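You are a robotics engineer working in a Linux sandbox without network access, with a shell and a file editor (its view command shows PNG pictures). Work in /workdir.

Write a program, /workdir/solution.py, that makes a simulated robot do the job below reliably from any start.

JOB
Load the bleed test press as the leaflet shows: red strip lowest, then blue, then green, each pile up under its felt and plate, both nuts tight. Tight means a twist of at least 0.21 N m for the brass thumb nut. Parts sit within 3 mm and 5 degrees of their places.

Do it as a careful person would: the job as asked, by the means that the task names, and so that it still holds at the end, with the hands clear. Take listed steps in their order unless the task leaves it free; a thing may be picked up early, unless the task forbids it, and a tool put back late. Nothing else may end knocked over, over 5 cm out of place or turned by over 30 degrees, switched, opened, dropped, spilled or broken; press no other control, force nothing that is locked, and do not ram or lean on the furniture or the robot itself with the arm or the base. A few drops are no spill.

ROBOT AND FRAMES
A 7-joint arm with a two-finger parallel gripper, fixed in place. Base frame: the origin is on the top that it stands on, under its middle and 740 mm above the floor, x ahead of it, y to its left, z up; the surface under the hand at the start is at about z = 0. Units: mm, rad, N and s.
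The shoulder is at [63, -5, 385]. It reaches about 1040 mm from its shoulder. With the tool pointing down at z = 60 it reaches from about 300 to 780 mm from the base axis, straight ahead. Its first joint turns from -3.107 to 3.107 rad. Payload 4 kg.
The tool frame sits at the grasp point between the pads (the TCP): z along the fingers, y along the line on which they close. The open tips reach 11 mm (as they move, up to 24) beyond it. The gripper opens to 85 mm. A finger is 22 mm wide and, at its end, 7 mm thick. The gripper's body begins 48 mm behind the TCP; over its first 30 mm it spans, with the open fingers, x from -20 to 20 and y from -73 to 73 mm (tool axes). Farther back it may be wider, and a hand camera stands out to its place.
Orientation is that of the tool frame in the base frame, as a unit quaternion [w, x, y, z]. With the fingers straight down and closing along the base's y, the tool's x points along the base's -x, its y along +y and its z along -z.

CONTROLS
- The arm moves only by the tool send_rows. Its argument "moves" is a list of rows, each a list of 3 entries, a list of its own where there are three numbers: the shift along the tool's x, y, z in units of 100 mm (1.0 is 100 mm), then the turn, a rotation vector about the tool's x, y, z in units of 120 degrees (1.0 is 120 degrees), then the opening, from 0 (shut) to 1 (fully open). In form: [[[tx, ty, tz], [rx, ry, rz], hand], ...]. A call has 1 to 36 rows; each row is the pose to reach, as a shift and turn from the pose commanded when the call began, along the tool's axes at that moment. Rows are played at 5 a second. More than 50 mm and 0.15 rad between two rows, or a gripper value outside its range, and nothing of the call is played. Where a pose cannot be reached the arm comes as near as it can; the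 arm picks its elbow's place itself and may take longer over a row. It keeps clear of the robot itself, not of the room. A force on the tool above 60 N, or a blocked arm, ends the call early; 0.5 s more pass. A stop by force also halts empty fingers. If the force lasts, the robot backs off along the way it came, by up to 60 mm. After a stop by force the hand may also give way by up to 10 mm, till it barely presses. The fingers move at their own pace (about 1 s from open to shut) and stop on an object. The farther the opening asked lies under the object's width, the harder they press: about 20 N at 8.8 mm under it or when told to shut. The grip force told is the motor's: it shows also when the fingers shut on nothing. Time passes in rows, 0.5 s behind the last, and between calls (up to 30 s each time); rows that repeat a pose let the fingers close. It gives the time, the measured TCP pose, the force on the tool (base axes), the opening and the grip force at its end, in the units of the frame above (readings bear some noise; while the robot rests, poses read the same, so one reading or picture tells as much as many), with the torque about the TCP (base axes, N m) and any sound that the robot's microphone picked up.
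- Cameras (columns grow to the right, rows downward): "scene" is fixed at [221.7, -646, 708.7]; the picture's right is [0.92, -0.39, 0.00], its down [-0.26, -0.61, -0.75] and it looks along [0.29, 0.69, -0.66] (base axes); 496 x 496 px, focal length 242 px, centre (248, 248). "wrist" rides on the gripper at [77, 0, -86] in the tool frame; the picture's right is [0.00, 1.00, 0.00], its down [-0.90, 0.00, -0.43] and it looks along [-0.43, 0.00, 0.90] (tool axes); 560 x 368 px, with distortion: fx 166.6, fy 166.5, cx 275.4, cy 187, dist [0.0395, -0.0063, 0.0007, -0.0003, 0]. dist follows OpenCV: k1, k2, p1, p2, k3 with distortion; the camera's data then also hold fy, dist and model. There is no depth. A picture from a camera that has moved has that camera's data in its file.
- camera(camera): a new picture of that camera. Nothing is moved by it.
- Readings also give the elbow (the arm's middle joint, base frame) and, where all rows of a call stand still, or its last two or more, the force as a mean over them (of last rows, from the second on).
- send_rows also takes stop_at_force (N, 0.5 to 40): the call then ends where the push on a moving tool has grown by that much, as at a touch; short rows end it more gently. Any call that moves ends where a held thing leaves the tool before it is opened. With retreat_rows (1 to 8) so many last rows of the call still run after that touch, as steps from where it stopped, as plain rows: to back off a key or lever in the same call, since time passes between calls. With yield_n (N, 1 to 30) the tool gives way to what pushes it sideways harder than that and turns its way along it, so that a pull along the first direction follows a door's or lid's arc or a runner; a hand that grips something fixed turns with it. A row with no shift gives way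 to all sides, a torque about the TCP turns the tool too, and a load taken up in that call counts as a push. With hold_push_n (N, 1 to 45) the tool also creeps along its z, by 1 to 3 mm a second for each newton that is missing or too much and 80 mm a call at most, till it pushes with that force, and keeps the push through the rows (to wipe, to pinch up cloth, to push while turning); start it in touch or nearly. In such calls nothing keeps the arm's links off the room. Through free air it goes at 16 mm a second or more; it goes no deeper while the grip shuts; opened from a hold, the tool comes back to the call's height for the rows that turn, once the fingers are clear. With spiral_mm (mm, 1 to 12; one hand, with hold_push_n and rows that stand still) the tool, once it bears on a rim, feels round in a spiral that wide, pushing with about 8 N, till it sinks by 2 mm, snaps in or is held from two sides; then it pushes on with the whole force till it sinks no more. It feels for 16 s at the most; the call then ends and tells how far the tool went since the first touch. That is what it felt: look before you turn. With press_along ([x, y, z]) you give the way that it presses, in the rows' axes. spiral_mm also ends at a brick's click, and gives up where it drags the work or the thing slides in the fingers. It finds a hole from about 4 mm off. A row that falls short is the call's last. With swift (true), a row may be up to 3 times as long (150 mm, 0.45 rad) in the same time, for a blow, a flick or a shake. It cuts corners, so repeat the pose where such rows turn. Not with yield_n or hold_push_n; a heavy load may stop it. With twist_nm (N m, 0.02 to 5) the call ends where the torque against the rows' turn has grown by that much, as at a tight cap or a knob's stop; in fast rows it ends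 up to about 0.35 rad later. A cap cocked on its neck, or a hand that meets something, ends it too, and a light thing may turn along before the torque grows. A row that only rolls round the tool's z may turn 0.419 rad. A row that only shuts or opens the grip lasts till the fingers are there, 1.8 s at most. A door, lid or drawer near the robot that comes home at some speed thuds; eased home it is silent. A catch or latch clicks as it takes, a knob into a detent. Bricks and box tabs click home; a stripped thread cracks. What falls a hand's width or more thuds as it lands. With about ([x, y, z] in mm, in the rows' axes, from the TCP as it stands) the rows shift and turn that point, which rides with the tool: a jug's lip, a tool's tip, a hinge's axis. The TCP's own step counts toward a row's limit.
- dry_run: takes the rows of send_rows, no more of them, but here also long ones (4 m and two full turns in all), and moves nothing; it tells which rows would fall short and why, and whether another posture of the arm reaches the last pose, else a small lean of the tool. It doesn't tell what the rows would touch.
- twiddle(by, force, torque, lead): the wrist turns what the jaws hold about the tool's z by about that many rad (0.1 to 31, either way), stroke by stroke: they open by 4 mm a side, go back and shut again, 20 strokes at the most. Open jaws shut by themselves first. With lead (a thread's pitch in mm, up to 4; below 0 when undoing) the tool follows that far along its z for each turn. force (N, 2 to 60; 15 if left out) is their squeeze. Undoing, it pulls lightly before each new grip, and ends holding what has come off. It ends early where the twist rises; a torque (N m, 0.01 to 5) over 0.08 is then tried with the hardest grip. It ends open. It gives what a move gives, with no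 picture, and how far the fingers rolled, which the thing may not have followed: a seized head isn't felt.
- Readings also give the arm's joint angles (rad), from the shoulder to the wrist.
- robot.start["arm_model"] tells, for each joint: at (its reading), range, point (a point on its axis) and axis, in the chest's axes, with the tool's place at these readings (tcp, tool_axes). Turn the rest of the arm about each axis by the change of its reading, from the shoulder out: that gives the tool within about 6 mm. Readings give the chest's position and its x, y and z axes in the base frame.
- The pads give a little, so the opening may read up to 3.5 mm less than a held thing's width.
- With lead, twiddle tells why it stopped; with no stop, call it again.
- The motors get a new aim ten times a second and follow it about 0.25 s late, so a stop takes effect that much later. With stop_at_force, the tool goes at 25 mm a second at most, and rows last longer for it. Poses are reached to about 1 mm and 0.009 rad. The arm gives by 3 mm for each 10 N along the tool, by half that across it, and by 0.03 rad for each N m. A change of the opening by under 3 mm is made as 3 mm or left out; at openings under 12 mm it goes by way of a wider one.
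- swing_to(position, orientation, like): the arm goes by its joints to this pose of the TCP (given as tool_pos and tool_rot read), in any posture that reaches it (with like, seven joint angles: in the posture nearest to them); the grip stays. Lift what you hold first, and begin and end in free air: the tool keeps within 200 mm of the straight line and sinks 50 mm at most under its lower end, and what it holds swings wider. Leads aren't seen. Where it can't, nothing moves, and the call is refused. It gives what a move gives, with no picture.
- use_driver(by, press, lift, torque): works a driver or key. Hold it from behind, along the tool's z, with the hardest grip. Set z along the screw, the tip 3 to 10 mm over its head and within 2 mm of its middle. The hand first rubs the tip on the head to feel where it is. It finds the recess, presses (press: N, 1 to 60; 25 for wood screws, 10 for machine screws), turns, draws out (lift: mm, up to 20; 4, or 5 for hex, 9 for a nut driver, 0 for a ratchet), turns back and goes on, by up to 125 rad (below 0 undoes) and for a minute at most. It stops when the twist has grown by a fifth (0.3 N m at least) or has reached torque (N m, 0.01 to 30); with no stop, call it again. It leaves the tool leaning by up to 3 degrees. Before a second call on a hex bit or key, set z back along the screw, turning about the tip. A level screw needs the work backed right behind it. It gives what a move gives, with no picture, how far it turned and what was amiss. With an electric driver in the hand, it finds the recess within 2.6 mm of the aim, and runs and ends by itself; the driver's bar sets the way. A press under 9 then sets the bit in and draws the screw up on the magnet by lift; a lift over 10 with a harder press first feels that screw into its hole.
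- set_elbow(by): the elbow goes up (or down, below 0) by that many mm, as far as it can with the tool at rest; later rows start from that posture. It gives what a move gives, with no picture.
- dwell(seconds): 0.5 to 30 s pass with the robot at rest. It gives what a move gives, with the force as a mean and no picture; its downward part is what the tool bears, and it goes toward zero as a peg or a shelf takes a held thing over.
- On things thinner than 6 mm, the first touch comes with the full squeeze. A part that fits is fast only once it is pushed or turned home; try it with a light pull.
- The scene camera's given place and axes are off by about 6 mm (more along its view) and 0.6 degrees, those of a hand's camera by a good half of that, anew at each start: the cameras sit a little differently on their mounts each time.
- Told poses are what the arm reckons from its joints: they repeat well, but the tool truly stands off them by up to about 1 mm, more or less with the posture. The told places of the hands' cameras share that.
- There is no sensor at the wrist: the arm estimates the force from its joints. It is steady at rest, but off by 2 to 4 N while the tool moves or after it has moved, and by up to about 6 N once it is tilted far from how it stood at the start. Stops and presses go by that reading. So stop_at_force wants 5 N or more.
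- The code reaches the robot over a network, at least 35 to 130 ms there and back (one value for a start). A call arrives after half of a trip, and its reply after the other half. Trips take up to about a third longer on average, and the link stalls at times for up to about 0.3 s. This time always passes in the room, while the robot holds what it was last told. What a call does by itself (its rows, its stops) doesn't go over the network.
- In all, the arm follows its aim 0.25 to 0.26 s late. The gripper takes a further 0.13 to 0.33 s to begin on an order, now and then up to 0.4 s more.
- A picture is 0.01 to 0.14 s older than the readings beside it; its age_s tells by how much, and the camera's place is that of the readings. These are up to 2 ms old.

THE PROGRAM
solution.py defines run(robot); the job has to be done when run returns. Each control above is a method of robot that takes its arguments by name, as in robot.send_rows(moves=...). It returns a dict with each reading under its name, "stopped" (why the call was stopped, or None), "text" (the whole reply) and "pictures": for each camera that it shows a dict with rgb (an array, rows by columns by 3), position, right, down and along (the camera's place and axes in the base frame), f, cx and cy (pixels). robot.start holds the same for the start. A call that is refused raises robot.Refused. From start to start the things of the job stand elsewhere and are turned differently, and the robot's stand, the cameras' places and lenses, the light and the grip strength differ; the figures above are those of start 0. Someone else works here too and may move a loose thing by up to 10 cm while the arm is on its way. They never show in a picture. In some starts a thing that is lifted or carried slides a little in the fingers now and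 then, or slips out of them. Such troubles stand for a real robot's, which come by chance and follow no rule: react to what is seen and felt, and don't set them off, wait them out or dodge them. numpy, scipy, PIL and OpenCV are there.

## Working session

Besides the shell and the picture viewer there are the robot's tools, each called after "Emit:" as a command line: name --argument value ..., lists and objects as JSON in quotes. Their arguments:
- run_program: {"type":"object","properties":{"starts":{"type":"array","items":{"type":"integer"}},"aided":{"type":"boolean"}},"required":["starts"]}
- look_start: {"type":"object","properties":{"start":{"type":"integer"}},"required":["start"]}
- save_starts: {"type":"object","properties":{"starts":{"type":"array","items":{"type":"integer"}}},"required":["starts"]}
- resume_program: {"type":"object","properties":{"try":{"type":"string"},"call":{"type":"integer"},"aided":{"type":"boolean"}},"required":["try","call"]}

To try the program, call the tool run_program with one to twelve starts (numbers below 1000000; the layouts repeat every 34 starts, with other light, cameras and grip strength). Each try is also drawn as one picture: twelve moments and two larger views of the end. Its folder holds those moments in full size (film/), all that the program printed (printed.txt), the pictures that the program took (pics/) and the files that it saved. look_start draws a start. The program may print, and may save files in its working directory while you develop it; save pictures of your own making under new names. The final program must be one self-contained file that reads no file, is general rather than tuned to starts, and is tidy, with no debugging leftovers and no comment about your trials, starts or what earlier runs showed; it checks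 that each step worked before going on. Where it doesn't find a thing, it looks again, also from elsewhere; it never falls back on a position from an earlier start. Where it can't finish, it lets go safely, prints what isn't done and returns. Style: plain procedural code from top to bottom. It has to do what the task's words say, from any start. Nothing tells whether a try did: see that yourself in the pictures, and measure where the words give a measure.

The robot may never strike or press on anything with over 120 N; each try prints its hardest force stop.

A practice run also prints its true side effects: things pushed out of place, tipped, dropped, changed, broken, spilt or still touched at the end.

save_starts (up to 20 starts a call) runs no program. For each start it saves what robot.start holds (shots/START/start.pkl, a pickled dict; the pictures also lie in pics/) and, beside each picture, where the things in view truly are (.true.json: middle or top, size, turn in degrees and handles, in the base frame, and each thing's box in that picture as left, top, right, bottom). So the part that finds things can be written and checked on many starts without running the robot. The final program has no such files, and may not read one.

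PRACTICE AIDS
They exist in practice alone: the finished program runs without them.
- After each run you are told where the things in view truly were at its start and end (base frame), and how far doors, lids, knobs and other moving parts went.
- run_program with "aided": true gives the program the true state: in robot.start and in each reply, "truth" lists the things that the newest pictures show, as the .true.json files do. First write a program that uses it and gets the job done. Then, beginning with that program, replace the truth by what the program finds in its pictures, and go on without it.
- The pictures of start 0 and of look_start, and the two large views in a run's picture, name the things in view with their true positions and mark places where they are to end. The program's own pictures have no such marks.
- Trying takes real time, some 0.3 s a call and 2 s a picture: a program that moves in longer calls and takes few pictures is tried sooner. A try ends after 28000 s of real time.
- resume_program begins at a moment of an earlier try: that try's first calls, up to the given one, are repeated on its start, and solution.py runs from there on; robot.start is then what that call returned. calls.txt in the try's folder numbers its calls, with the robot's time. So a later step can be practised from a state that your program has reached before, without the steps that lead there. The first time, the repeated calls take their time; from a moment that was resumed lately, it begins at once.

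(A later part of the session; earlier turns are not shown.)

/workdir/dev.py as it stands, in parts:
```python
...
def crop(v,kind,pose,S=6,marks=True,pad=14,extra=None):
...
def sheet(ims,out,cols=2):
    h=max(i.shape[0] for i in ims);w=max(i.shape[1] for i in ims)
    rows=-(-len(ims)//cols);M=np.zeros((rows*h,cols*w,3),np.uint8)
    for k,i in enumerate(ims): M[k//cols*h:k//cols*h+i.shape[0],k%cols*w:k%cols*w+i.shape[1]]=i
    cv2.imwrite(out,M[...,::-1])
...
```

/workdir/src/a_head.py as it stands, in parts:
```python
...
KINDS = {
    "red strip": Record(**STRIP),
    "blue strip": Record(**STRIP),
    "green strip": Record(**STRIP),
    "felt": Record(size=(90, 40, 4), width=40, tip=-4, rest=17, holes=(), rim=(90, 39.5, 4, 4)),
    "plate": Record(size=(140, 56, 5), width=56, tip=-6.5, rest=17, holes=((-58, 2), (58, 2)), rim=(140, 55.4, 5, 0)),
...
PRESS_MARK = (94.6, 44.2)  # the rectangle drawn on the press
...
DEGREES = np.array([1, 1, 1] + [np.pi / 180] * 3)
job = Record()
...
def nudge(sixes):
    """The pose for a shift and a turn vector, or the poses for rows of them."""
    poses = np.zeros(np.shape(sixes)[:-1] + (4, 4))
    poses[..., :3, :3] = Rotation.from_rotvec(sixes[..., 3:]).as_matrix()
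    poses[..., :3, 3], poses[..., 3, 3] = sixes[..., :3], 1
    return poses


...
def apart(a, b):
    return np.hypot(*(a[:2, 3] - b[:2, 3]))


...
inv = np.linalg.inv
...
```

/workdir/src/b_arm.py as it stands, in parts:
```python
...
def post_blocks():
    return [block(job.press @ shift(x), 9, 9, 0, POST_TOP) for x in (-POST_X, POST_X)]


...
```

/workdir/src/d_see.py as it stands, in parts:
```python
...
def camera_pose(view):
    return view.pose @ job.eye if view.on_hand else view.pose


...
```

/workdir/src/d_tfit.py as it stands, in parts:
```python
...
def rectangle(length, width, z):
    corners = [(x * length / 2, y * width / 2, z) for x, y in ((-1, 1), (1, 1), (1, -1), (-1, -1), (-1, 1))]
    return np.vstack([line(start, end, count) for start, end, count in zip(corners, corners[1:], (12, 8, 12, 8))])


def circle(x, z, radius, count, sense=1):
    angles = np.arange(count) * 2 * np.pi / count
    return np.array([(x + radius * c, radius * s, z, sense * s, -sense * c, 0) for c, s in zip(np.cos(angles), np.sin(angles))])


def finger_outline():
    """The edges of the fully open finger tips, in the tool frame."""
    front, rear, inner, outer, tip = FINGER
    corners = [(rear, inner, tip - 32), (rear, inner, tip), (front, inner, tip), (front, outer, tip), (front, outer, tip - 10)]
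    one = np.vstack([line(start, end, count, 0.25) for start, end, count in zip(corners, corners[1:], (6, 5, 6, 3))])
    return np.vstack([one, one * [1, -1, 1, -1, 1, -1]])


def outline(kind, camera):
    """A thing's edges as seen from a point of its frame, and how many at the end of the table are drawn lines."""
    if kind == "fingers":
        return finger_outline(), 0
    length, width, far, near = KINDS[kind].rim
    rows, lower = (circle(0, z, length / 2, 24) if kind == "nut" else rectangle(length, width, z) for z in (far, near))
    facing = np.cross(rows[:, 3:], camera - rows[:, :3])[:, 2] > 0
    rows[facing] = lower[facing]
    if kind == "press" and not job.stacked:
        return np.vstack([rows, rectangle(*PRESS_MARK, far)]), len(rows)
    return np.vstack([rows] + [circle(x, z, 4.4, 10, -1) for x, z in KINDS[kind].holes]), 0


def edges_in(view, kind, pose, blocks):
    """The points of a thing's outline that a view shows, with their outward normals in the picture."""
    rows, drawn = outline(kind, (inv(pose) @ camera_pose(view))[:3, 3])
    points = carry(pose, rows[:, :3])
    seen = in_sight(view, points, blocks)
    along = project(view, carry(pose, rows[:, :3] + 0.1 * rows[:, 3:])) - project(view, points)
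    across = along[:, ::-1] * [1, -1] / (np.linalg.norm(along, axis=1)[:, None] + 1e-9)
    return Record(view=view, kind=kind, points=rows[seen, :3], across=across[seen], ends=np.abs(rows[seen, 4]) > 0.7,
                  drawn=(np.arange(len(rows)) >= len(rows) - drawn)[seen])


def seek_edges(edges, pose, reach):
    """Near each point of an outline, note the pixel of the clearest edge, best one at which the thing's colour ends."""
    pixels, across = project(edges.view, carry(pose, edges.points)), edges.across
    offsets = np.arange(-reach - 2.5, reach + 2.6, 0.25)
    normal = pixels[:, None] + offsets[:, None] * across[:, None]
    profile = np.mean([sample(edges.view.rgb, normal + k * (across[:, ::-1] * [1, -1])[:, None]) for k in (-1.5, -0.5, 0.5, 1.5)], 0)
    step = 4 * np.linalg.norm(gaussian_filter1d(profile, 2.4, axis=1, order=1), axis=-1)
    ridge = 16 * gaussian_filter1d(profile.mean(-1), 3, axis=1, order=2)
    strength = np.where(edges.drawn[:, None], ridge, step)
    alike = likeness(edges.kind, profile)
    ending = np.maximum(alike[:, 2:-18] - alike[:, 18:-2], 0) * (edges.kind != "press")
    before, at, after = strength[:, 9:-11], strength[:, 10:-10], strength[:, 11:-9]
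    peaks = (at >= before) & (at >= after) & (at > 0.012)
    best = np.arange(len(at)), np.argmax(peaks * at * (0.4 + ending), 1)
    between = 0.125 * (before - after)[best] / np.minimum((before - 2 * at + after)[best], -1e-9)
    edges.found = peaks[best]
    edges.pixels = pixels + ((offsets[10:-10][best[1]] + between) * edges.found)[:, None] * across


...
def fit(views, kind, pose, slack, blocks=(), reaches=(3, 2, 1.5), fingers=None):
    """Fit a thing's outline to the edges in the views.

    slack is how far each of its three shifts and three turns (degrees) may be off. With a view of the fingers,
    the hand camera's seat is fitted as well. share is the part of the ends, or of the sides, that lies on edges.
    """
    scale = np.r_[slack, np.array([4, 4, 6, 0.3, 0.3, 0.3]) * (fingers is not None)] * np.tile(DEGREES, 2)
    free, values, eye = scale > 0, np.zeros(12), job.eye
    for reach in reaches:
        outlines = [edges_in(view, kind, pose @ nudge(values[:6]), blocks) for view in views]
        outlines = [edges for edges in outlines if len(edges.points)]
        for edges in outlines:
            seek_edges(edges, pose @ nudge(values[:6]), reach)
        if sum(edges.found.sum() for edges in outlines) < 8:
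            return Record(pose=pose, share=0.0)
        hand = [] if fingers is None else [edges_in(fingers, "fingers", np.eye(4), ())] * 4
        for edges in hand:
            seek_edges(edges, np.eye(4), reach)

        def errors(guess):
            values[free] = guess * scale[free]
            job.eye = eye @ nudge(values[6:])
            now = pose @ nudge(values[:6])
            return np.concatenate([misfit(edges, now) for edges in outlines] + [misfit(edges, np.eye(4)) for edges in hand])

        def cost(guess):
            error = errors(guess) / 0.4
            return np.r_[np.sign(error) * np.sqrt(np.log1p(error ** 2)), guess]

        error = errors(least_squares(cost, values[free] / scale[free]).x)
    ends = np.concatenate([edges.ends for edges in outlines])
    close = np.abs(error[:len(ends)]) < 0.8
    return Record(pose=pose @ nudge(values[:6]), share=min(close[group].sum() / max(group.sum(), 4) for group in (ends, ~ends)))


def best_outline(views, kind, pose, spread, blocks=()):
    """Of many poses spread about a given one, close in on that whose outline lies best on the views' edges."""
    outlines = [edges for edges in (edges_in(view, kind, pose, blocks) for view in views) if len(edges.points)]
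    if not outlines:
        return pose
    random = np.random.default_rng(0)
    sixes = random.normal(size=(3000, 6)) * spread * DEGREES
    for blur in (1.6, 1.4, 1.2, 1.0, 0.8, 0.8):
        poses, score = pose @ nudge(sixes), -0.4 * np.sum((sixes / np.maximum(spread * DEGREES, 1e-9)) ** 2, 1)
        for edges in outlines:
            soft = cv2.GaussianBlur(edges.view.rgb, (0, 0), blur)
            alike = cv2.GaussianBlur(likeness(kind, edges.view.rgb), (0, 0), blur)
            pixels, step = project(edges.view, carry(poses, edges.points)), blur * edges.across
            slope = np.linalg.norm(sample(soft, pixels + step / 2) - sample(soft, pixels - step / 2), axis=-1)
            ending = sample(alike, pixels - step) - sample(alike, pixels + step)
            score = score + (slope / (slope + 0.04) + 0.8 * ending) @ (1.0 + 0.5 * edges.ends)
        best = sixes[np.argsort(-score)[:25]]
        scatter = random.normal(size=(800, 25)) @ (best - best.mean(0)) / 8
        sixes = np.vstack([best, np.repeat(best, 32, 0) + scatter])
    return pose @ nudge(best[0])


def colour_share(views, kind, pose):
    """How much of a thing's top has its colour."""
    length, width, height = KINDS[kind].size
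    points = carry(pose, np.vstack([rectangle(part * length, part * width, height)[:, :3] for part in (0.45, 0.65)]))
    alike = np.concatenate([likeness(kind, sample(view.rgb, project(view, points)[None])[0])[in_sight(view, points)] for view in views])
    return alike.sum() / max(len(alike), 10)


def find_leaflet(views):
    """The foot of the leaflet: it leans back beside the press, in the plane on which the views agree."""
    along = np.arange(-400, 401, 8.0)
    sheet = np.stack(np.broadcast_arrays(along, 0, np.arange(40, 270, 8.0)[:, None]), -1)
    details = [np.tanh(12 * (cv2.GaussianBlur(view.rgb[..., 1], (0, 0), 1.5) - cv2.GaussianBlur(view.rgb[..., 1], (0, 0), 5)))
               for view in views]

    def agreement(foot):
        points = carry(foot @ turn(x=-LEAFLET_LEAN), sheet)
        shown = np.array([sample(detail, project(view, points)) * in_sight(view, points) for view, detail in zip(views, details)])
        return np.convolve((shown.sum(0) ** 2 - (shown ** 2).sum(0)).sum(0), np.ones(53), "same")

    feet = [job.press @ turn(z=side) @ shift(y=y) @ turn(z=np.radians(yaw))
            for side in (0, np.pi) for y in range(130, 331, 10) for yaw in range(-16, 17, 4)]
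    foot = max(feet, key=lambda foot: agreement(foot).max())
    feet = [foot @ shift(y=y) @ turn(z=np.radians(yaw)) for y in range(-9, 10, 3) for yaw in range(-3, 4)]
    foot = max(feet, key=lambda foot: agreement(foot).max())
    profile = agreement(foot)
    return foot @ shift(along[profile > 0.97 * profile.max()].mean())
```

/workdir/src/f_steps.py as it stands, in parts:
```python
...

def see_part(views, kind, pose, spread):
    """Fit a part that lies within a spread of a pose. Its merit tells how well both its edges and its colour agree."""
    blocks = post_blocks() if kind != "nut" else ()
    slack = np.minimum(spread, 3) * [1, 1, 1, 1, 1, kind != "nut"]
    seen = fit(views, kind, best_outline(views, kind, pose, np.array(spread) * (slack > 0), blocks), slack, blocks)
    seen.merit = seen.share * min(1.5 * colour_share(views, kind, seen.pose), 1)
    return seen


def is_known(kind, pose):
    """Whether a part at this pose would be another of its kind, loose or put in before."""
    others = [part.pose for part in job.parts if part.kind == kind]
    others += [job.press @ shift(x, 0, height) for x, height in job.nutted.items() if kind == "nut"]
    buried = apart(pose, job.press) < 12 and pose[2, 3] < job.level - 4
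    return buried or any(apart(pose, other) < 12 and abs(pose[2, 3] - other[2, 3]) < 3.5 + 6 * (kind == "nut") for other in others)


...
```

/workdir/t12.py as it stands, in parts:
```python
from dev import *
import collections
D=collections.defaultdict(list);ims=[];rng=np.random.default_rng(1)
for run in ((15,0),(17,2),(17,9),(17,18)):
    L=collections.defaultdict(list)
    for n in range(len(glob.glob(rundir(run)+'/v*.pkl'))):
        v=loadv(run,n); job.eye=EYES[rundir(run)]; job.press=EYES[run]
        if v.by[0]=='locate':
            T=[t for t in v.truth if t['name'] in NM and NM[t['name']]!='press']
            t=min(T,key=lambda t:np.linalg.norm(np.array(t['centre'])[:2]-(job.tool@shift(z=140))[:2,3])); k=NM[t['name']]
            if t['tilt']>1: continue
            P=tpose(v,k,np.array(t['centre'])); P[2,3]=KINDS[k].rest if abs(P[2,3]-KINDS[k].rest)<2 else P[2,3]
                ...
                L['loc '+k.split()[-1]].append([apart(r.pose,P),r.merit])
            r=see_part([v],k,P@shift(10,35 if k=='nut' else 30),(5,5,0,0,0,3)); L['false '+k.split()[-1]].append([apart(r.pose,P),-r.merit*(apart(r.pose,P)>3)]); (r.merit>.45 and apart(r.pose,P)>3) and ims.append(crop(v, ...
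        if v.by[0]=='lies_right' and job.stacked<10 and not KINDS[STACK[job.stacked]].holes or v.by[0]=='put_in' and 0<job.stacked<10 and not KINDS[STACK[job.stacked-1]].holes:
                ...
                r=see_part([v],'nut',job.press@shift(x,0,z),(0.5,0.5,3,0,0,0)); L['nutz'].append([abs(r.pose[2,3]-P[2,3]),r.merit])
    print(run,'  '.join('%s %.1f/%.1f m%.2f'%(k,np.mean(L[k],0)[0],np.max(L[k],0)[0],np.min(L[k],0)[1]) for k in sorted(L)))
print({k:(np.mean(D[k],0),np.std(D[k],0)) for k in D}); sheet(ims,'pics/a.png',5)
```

View /workdir/pics/a.png

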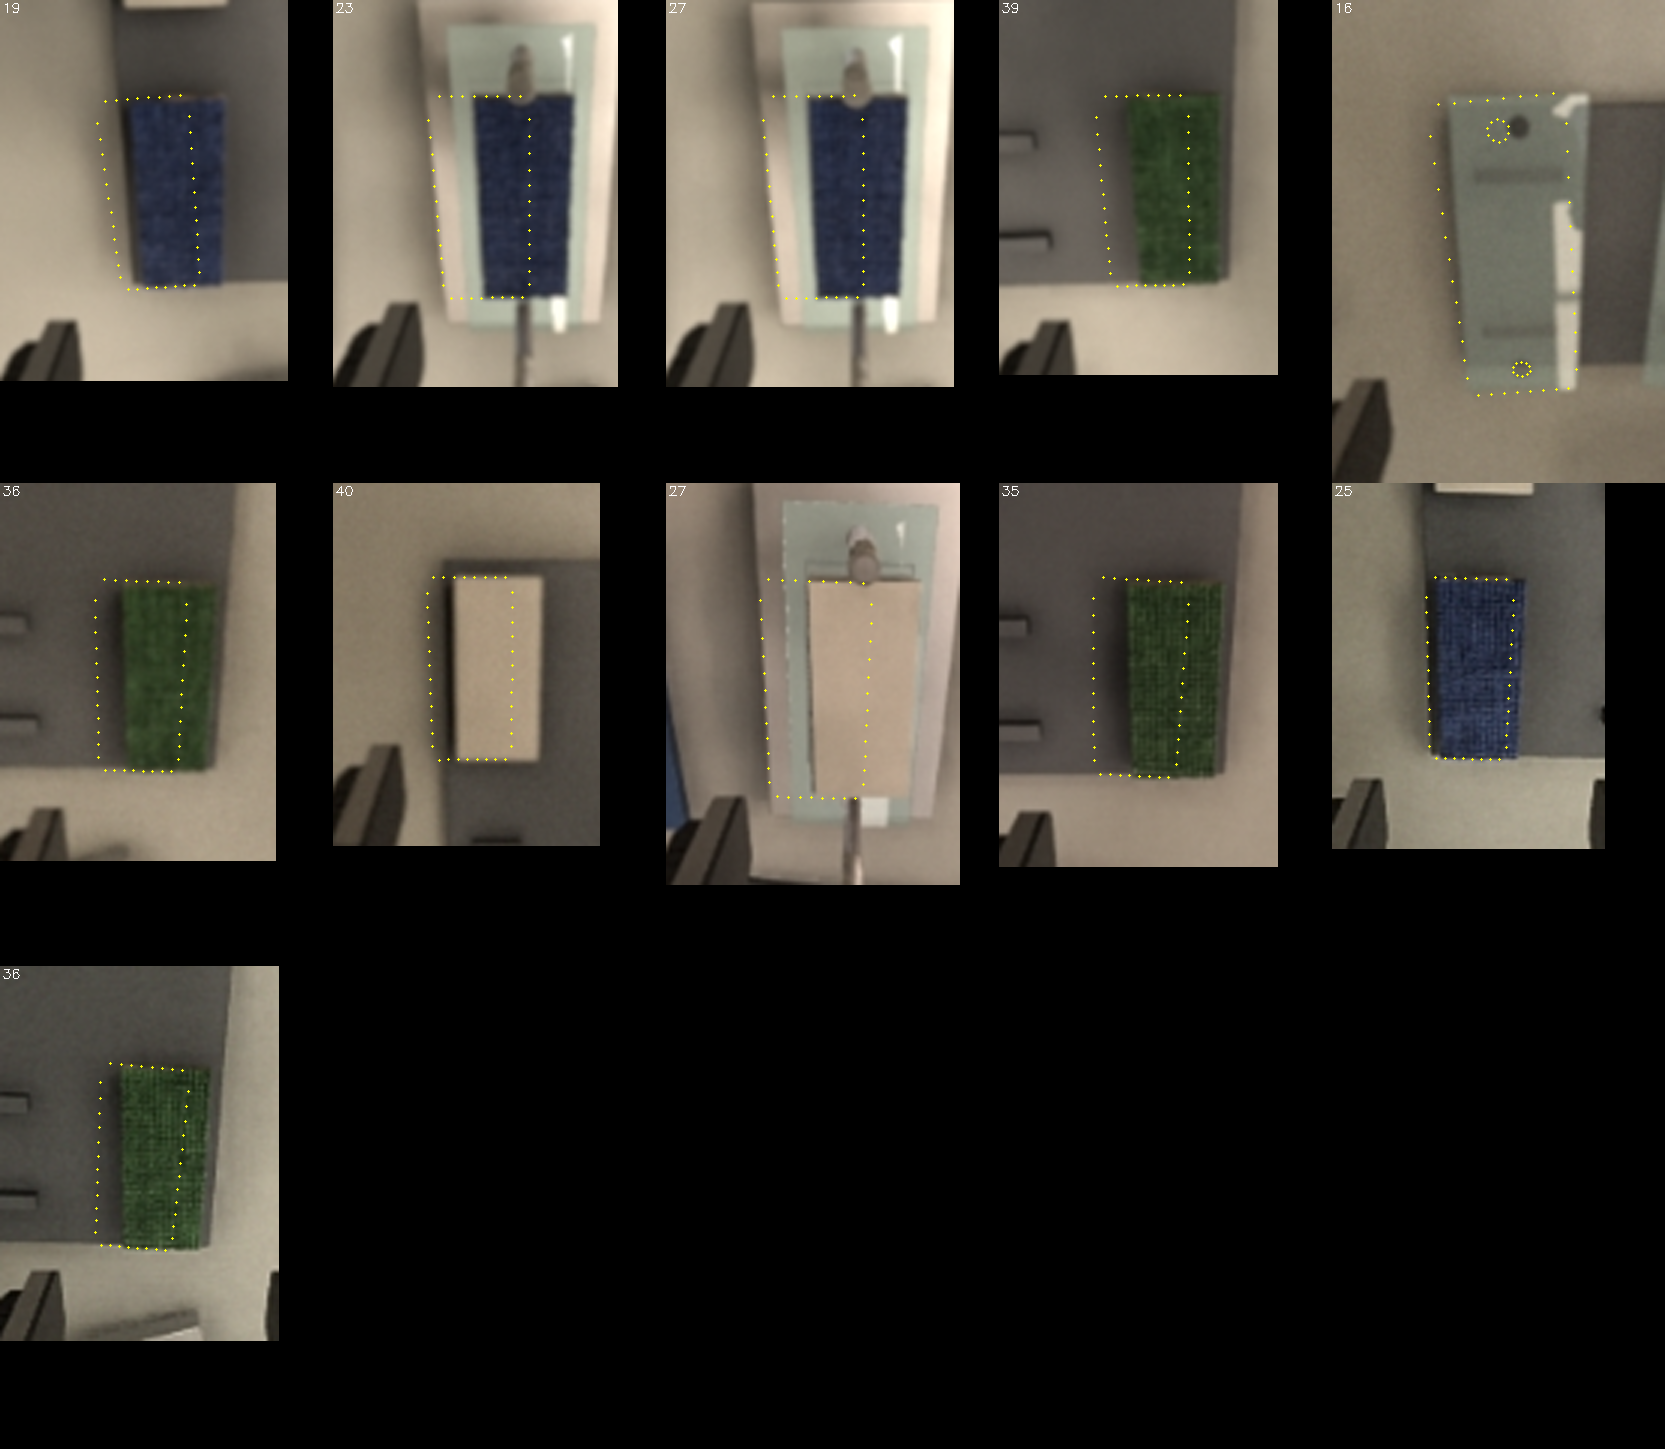

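```bash
cd /workdir && python3 - <<'E'
s=open('src/d_tfit.py').read()
s=s.replace('''    """A thing's edges as seen from a point of its frame, and how many at the end of the table are drawn lines."""
    if kind == "fingers":
        return finger_outline(), 0
''','''    """A thing's rim as seen from a point of its frame, and the holes or drawn lines within it."""
    if kind == "fingers":
        return finger_outline(), []
''')
s=s.replace('''        return np.vstack([rows, rectangle(*PRESS_MARK, far)]), len(rows)
    return np.vstack([rows] + [circle(x, z, 4.4, 10, -1) for x, z in KINDS[kind].holes]), 0
''','''        return rows, [rectangle(*PRESS_MARK, far)]
    return rows, [circle(x, z, 4.4, 10, -1) for x, z in KINDS[kind].holes]
''')
s=s.replace('''    rows, drawn = outline(kind, (inv(pose) @ camera_pose(view))[:3, 3])
''','''    rim, within = outline(kind, (inv(pose) @ camera_pose(view))[:3, 3])
    rows = np.vstack([rim] + within)
''')
s=s.replace('''    return Record(view=view, kind=kind, points=rows[seen, :3], across=across[seen], ends=np.abs(rows[seen, 4]) > 0.7,
                  drawn=(np.arange(len(rows)) >= len(rows) - drawn)[seen])
''','''    sides = np.round(np.arctan2(rows[:, 4], rows[:, 3]) / (np.pi / 2)) % 4
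    return Record(view=view, kind=kind, points=rows[seen, :3], across=across[seen], sides=sides[seen],
                  on_rim=(np.arange(len(rows)) < len(rim))[seen])
''')
s=s.replace("np.where(edges.drawn[:, None], ridge, step)","np.where(edges.on_rim[:, None] | (edges.kind != \"press\"), step, ridge)")
s=s.replace("    edges.found = peaks[best]\n","    edges.found, edges.coloured = peaks[best], alike[:, :8].max(1) > 0.2\n")
s=s.replace("return Record(pose=pose, share=0.0)","return Record(pose=pose, share=0.0, merit=0.0)")
a=s.index("    ends = np.concatenate([edges.ends"); b=s.index("def best_outline")
s=s[:a]+'''    sides, on_rim, coloured = (np.concatenate([getattr(edges, name) for edges in outlines]) for name in ("sides", "on_rim", "coloured"))
    close = np.abs(error[:len(sides)]) < 0.9
    share = min(close[sides % 2 == k].sum() / max(np.sum(sides % 2 == k), 4) for k in (0, 1))
    merits = [np.mean((close & coloured)[group]) for group in ((sides == k) & on_rim for k in range(4)) if group.sum() > 3]
    return Record(pose=pose @ nudge(values[:6]), share=share, merit=min(merits + [2 * share]) * (len(merits) > 1))


'''+s[b:]
s=s.replace("(1.0 + 0.5 * edges.ends)","(1.0 + 0.5 * (edges.sides % 2))")
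s=s.replace('''share is the part of the ends, or of the sides, that lies on edges.
''','''share is the part of the ends, or of the sides, that lies on edges;
    merit is the part of the worst side that lies on edges and has the thing's colour inside.
''')
a=s.index("def colour_share"); b=s.index("def find_leaflet")
s=s[:a]+s[b:]
s=s.replace('''        scatter = random.normal(size=(800, 25)) @ (best - best.mean(0)) / 8
''','''        scatter = random.normal(size=(800, 25)) @ (best - best.mean(0)) / 8 + random.normal(size=(800, 6)) * spread * DEGREES * (blur - 0.7) / 3
''')
open('src/d_tfit.py','w').write(s)
s=open('src/f_steps.py').read()
a=s.index("def see_part"); b=s.index("def is_known")
s=s[:a]+'''def see_part(views, kind, pose, spread):
    """Fit a part that lies within a spread of a pose."""
    spread, blocks = np.multiply(spread, [1, 1, 1, 1, 1, kind != "nut"]), post_blocks() * (kind != "nut")
    return fit(views, kind, best_outline(views, kind, pose, spread, blocks), np.minimum(spread, 3), blocks)


'''+s[b:]
open('src/f_steps.py','w').write(s)
s=open('t12.py').read()
s=s.replace("r.merit>.45","r.merit>.2").replace("'%s %.1f/%.1f m%.2f'%(k,np.mean(L[k],0)[0],np.max(L[k],0)[0],np.min(L[k],0)[1])","'%s %.1f/%.1f m%.2f/%.2f'%(k,np.mean(L[k],0)[0],np.max(L[k],0)[0],np.min(L[k],0)[1],np.median(L[k],0)[1])").replace("sheet(ims,","ims and sheet(ims,")
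open('t12.py','w').write(s)
E
python3 t12.py
```

```text
(15, 0) false bar 27.3/27.3 m-0.00/0.00  false felt 27.0/41.1 m-0.00/0.00  false nut 18.2/18.3 m-0.00/0.00  false plate 29.2/30.3 m-0.00/0.00  false strip 16.2/29.4 m-0.25/0.00  lies_rightfelt 1.1/2.9 m0.50/0.75  lies_rightstrip 0.8/1.3 m0.92/1.00  loc bar 0.2/0.2 m0.88/0.88  loc felt 0.5/0.8 m0.50/1.00  loc nut 0.6/0.7 m0.17/0.42  loc plate 0.4/0.8 m0.12/0.25  loc strip 1.1/3.6 m0.00/0.75  nutz 0.7/2.0 m0.00/0.17  put_infelt 0.9/1.1 m1.00/1.00  put_instrip 1.2/1.6 m0.83/1.00
(17, 2) false bar 25.9/25.9 m-0.00/0.00  false felt 13.5/38.5 m-0.00/0.00  false nut 26.0/39.3 m-0.00/0.00  false plate 17.1/28.4 m-0.00/0.00  false strip 17.2/28.7 m-0.25/0.00  lies_rightfelt 0.9/1.5 m0.62/0.92  lies_rightstrip 0.7/0.9 m0.40/1.00  loc bar 0.4/0.4 m0.83/0.83  loc felt 1.0/1.3 m0.33/0.83  loc nut 1.1/1.4 m0.50/0.50  loc plate 0.6/0.7 m0.50/0.75  loc strip 1.3/1.7 m0.00/0.12  nutz 0.7/1.4 m0.17/0.33  put_infelt 1.2/1.5 m0.00/0.20  put_instrip 0.7/1.0 m0.42/1.00
(17, 9) false bar 28.2/28.2 m-0.00/0.00  false felt 25.4/39.1 m-0.08/-0.04  false nut 17.6/18.1 m-0.00/0.00  false plate 32.5/32.9 m-0.00/0.00  false strip 7.8/17.0 m-0.50/0.00  lies_rightfelt 0.5/0.7 m0.67/0.83  lies_rightstrip 1.1/1.2 m0.42/0.80  loc bar 0.3/0.3 m0.67/0.67  loc felt 0.4/0.6 m0.92/1.00  loc nut 0.7/0.8 m0.50/0.67  loc plate 0.7/1.0 m0.62/0.75  loc strip 0.8/1.2 m0.62/0.75  nutz 0.9/1.6 m0.17/0.50  put_infelt 0.8/2.3 m0.00/0.00  put_instrip 1.2/1.7 m0.88/0.95
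(17, 18) false felt 4.4/5.2 m-0.50/-0.33  false plate 32.7/33.7 m-0.00/0.00  false strip 11.7/22.8 m-0.00/0.00  lies_rightfelt 0.9/1.0 m0.62/0.75  lies_rightstrip 0.9/1.3 m1.00/1.00  loc felt 0.5/0.7 m1.00/1.00  loc plate 0.4/0.6 m0.88/0.96  loc strip 0.6/0.8 m0.50/0.50  put_infelt 0.5/0.9 m0.62/0.95  put_instrip 0.7/1.1 m0.88/1.00
{'lies_rightstrip': (array([0.55, 0.28]), array([0.44, 0.53])), 'put_instrip': (array([0.76, 0.3 ]), array([0.51, 0.54])), 'lies_rightfelt': (array([-0.16, -0.16]), array([0.52, 0.92])), 'put_infelt': (array([0.16, 0.39]), array([0.43, 0.75]))}
```

```bash
cd /workdir && python3 - <<'E'
s=open('src/d_tfit.py').read()
s=s.replace("    return Record(pose=pose @ nudge(values[:6]), share=share, merit=","    job.dbg=[(int(g.sum()),round(close[g].mean(),1),round(coloured[g].mean(),1)) for g in ((sides == k) & on_rim for k in range(4)) if g.sum() > 3]\n    return Record(pose=pose @ nudge(values[:6]), share=share, merit=")
open('/tmp/d_tfit_dbg.py','w').write(s)
t=open('t12.py').read()
t=t.replace("from dev import *","from dev import *\nexec(open('/tmp/d_tfit_dbg.py').read())\nimport dev\n_sp=dev.see_part\ndev.fit=fit\nseen_=set()\ndef see_part(views,k,p,sp):\n    r=_sp(views,k,p,sp)\n    if r.merit<0.3 and apart(r.pose,P)<3 and (run,n) not in seen_: seen_.add((run,n)); print(run,n,views[0].by[0],k,'%.2f'%r.share,str(job.dbg).replace('np.float64','').replace('(','').replace(')','')); ims.append(crop(views[0],k,r.pose,3,pad=10))\n    return r\n")
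t=t.replace("(r.merit>.2 and apart(r.pose,P)>3) and ims.append(crop(v,k,r.pose,3,pad=30))","pass").replace("    print(run,'  '","    0 and print(run,'  '").replace("'pics/a.png',5","'pics/a.png',9")
open('/tmp/t13.py','w').write(t)
E
PYTHONPATH=. python3 /tmp/t13.py
```

```text
Traceback (most recent call last):
  File "/tmp/t13.py", line 1, in <module>
    from dev import *
  File "/workdir/dev.py", line 3, in <module>
    exec(''.join(open(f).read() for f in sorted(glob.glob('/workdir/src/[a-y]_*.py'))))
    ~~~~^^^^^^^^^^^^^^^^^^^^^^^^^^^^^^^^^^^^^^^^^^^^^^^^^^^^^^^^^^^^^^^^^^^^^^^^^^^^^^^
  File "<string>", line 8, in <module>
ModuleNotFoundError: No module named 'cv2'
```

View /workdir/pics/a.png

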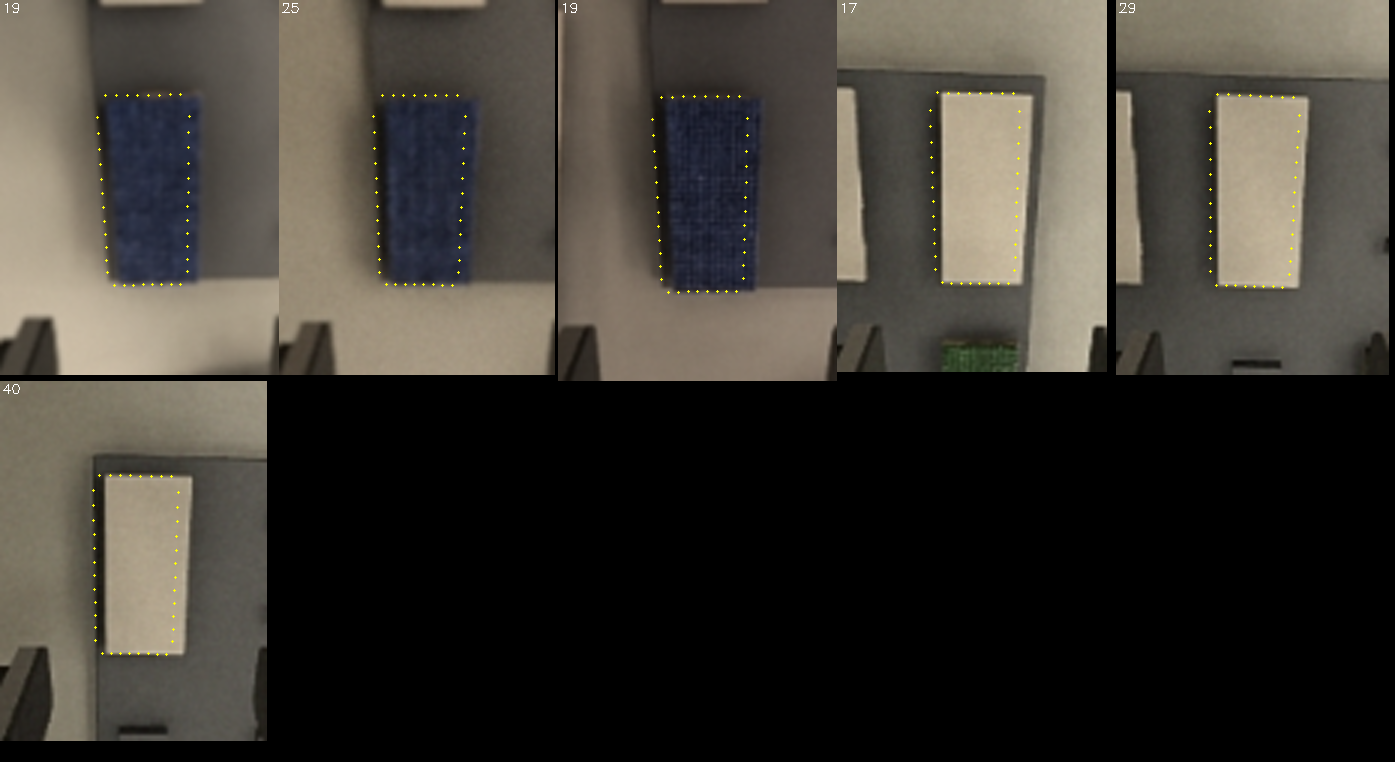

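```bash
cd /workdir && python3 - <<'E'
for f in ('src/d_tfit.py','/tmp/d_tfit_dbg.py'):
    s=open(f).read()
    s=s.replace("-0.4 * np.sum((sixes / np.maximum(spread * DEGREES, 1e-9)) ** 2, 1)","-1.2 * np.log1p(np.sum((sixes / (spread * DEGREES + 1e-9)) ** 2, 1) / 2)")
    open(f,'w').write(s)
E
cp /tmp/t13.py t13.py; python3 t13.py
```

```text
(15, 0) 19 locate blue strip 0.56 [12, 1.0, 1.0, 8, 0.1, 1.0, 12, 1.0, 1.0, 8, 1.0, 1.0]
(15, 0) 35 locate plate 0.79 [12, 1.0, 0.7, 8, 0.2, 1.0, 12, 1.0, 1.0, 8, 1.0, 1.0]
(15, 0) 47 locate green strip 0.54 [12, 0.1, 0.0, 8, 0.1, 0.0, 12, 1.0, 0.0, 8, 1.0, 0.0]
(15, 0) 51 locate plate 0.68 [12, 1.0, 1.0, 8, 0.1, 1.0, 12, 0.6, 1.0, 8, 1.0, 1.0]
(15, 0) 57 locate nut 0.69 [6, 1.0, 1.0, 6, 0.7, 1.0, 6, 0.2, 1.0, 6, 1.0, 1.0]
(15, 0) 66 reach_nut nut 0.62 [6, 0.2, 1.0, 6, 0.8, 1.0, 6, 1.0, 1.0, 6, 0.8, 1.0]
(15, 0) 67 reach_nut nut 0.56 [6, 0.0, 1.0, 6, 0.7, 1.0, 6, 1.0, 1.0, 6, 0.8, 1.0]
(15, 0) 68 reach_nut nut 0.56 [6, 0.0, 1.0, 6, 0.8, 1.0, 6, 1.0, 1.0, 6, 0.7, 1.0]
(15, 0) 69 reach_nut nut 0.50 [6, 0.0, 1.0, 6, 0.7, 1.0, 6, 1.0, 1.0, 6, 0.8, 1.0]
(15, 0) 70 reach_nut nut 0.56 [6, 0.0, 1.0, 6, 0.8, 1.0, 6, 1.0, 1.0, 6, 0.8, 1.0]
(17, 2) 8 locate red strip 0.62 [12, 1.0, 1.0, 8, 1.0, 1.0, 12, 0.9, 1.0, 8, 0.2, 1.0]
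(17, 2) 19 locate blue strip 0.62 [12, 1.0, 1.0, 8, 1.0, 1.0, 12, 1.0, 1.0, 8, 0.2, 1.0]
(17, 2) 25 locate blue strip 0.50 [12, 0.9, 1.0, 8, 0.0, 1.0, 12, 1.0, 1.0, 8, 1.0, 1.0]
(17, 2) 34 put_in felt 0.60 [10, 0.2, 1.0, 10, 1.0, 1.0, 8, 1.0, 1.0]
(17, 2) 36 locate green strip 0.50 [12, 0.9, 1.0, 8, 0.0, 1.0, 12, 0.9, 1.0, 8, 1.0, 1.0]
(17, 2) 45 put_in felt 0.52 [11, 0.0, 1.0, 8, 1.0, 1.0, 12, 1.0, 1.0, 6, 1.0, 1.0]
(17, 2) 59 reach_nut nut 0.56 [6, 0.2, 1.0, 6, 1.0, 1.0, 6, 0.8, 1.0, 6, 0.5, 1.0]
(17, 9) 32 put_in felt 0.62 [12, 1.0, 1.0, 8, 1.0, 1.0, 12, 0.2, 1.0, 7, 1.0, 1.0]
(17, 9) 33 put_in felt 0.50 [12, 0.0, 1.0, 8, 1.0, 1.0, 12, 1.0, 1.0, 7, 1.0, 1.0]
(17, 9) 44 put_in felt 0.50 [12, 1.0, 1.0, 8, 1.0, 1.0, 12, 0.0, 1.0, 6, 1.0, 1.0]
(17, 9) 45 put_in felt 0.50 [12, 1.0, 1.0, 8, 1.0, 1.0, 12, 0.0, 1.0, 6, 1.0, 1.0]
(17, 9) 46 put_in felt 0.48 [11, 1.0, 1.0, 8, 1.0, 1.0, 12, 0.0, 1.0, 5, 1.0, 1.0]
(17, 9) 47 put_in felt 0.50 [12, 1.0, 1.0, 8, 1.0, 1.0, 12, 0.0, 1.0, 6, 1.0, 1.0]
(17, 9) 48 put_in felt 0.50 [12, 1.0, 1.0, 8, 1.0, 1.0, 12, 0.0, 1.0, 6, 1.0, 1.0]
(17, 9) 55 put_in felt 0.50 [12, 1.0, 1.0, 8, 1.0, 1.0, 12, 0.0, 1.0, 6, 1.0, 1.0]
(17, 9) 56 put_in felt 0.50 [12, 1.0, 1.0, 8, 1.0, 1.0, 12, 0.0, 1.0, 6, 1.0, 1.0]
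{'lies_rightstrip': (array([0.55, 0.28]), array([0.44, 0.53])), 'put_instrip': (array([0.76, 0.3 ]), array([0.51, 0.54])), 'lies_rightfelt': (array([-0.16, -0.16]), array([0.53, 0.92])), 'put_infelt': (array([0.16, 0.24]), array([0.43, 0.6 ]))}
```

```bash
cd /workdir && python3 - <<'E'
s=open('src/d_tfit.py').read()
s=s.replace('''    merits = [np.mean((close & coloured)[group]) for group in ((sides == k) & on_rim for k in range(4)) if group.sum() > 3]
    return Record(pose=pose @ nudge(values[:6]), share=share, merit=min(merits + [2 * share]) * (len(merits) > 1))
''','''    colour = min([1.0] + [1.5 * coloured[group].mean() for group in ((sides == k) & on_rim for k in range(4)) if group.sum() > 3])
    return Record(pose=pose @ nudge(values[:6]), share=share, merit=share * colour)
''')
s=s.replace("merit is the part of the worst side that lies on edges and has the thing's colour inside.","merit is less than that where a side lacks the thing's colour.")
s=s.replace("error = errors(guess) / 0.4","error = errors(guess) / 0.55")
open('src/d_tfit.py','w').write(s)
E
python3 t12.py; python3 t8.py | tail -15; python3 t7.py | grep rough
```

```text
(15, 0) false bar 27.0/27.0 m-0.00/0.00  false felt 0.4/0.5 m-0.00/0.00  false nut 9.3/9.9 m-0.17/-0.12  false plate 30.9/31.8 m-0.00/0.00  false strip 3.8/17.5 m-0.00/0.00  lies_rightfelt 1.1/2.9 m0.79/0.90  lies_rightstrip 0.8/1.3 m0.96/1.00  loc bar 0.3/0.3 m0.89/0.89  loc felt 0.4/0.6 m1.00/1.00  loc nut 0.6/0.8 m0.62/0.75  loc plate 0.4/0.8 m0.68/0.79  loc strip 1.2/3.7 m0.00/0.91  nutz 0.6/2.0 m0.50/0.62  put_infelt 0.9/1.1 m1.00/1.00  put_instrip 1.3/1.6 m1.00/1.00
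(17, 2) false bar 26.0/26.0 m-0.00/0.00  false felt 15.9/38.7 m-0.00/0.00  false nut 24.6/39.5 m-0.00/0.00  false plate 15.7/24.2 m-0.00/0.00  false strip 2.3/3.3 m-0.58/-0.29  lies_rightfelt 1.0/1.5 m0.81/1.00  lies_rightstrip 0.7/0.9 m0.77/1.00  loc bar 0.5/0.5 m0.94/0.94  loc felt 1.0/1.2 m1.00/1.00  loc nut 1.0/1.3 m0.81/0.82  loc plate 0.6/0.7 m0.75/0.86  loc strip 1.2/1.6 m0.50/0.59  nutz 0.7/1.4 m0.50/0.59  put_infelt 1.0/1.4 m0.61/0.85  put_instrip 0.7/1.0 m0.92/1.00
(17, 9) false bar 28.2/28.2 m-0.00/0.00  false felt 4.8/17.9 m-0.57/0.00  false nut 13.1/17.9 m-0.00/0.00  false plate 32.6/33.0 m-0.00/0.00  false strip 2.5/5.9 m-0.69/0.00  lies_rightfelt 0.5/0.7 m0.83/0.92  lies_rightstrip 1.1/1.3 m0.75/0.92  loc bar 0.3/0.3 m0.88/0.88  loc felt 0.4/0.6 m0.96/1.00  loc nut 0.7/0.8 m0.81/0.88  loc plate 0.7/1.0 m0.86/0.86  loc strip 0.8/1.1 m0.81/0.81  nutz 0.8/1.5 m0.56/0.68  put_infelt 0.5/1.1 m0.48/0.50  put_instrip 1.2/1.7 m0.94/0.98
(17, 18) false felt 2.1/5.3 m-0.71/0.00  false plate 29.4/33.4 m-0.00/0.00  false strip 0.6/0.8 m-0.00/0.00  lies_rightfelt 1.0/1.0 m0.79/0.93  lies_rightstrip 0.9/1.3 m1.00/1.00  loc felt 0.5/0.7 m1.00/1.00  loc plate 0.4/0.6 m0.86/0.91  loc strip 0.6/0.8 m0.75/0.81  put_infelt 0.4/0.6 m0.94/0.97  put_instrip 0.7/1.1 m0.94/1.00
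{'lies_rightstrip': (array([0.56, 0.28]), array([0.44, 0.53])), 'put_instrip': (array([0.76, 0.33]), array([0.51, 0.54])), 'lies_rightfelt': (array([-0.17, -0.14]), array([0.51, 0.91])), 'put_infelt': (array([0.16, 0.22]), array([0.43, 0.51]))}
strip 
 [-0.26 -0.04  0.43  0.45  0.06 -0.17  0.56  0.1   0.12  0.96  0.96] 
 [1.06 0.29 0.38 0.5  0.44 0.62 0.4  0.39 0.71 0.06 0.06]
felt 
 [ 0.59  0.05  2.11  0.12 -0.08  0.55  0.13 -0.08 -0.01  0.9   0.89] 
 [2.46 0.75 6.06 0.56 0.35 2.42 0.63 0.36 0.42 0.11 0.13]
plate 
 [0.04 0.1  0.14 0.23 0.16 0.29 0.22 0.07 0.31 0.69 0.69] 
 [1.09 1.36 0.74 0.86 0.39 0.99 0.65 0.47 0.54 0.1  0.06]
bar 
 [-0.02 -0.29  0.39 -0.23 -0.28 -0.02 -0.27 -0.27  0.08  0.89  0.85] 
 [0.34 0.38 0.21 0.23 0.32 0.78 0.22 0.32 0.63 0.02 0.02]
nut 
 [ 0.54  0.31 -0.51  0.5   0.18  0.42  0.09  0.15 -0.09  1.    1.  ] 
 [0.58 0.24 0.15 0.63 0.38 1.03 0.32 0.38 0.62 0.   0.  ]
   rough 0.49 exact 0.91 [-0.37 -0.09  0.    0.    0.    0.03] eye [-1.64 -0.51 -2.49 -0.51  0.11  0.36]
   rough 0.80 exact 0.91 [ 0.58 -0.21  0.    0.    0.   -0.1 ] eye [-3.87 -0.81 -3.37 -0.19  0.25  0.34]
   rough 0.98 exact 0.96 [-0.    0.03  0.    0.    0.    0.03] eye [-2.1  -0.87  5.67  0.11  0.24 -0.01]
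   rough 0.67 exact 0.94 [ 0.24 -0.81  0.    0.    0.   -0.07] eye [-0.78  0.35 -9.35 -0.12  0.55 -0.08]
   rough 0.67 exact 0.95 [ 0.58 -1.29  0.    0.    0.   -0.06] eye [ 1.76  1.19 -3.54 -0.18  0.29  0.26]
   rough 0.56 exact 0.98 [ 0.31  0.36  0.    0.    0.   -0.14] eye [ 0.39  1.75  2.81 -0.39  0.6  -0.21]
   rough 0.65 exact 0.97 [-0.63 -0.45  0.    0.    0.   -0.04] eye [ 1.33  4.01 -0.18 -0.23  0.21  0.38]
```

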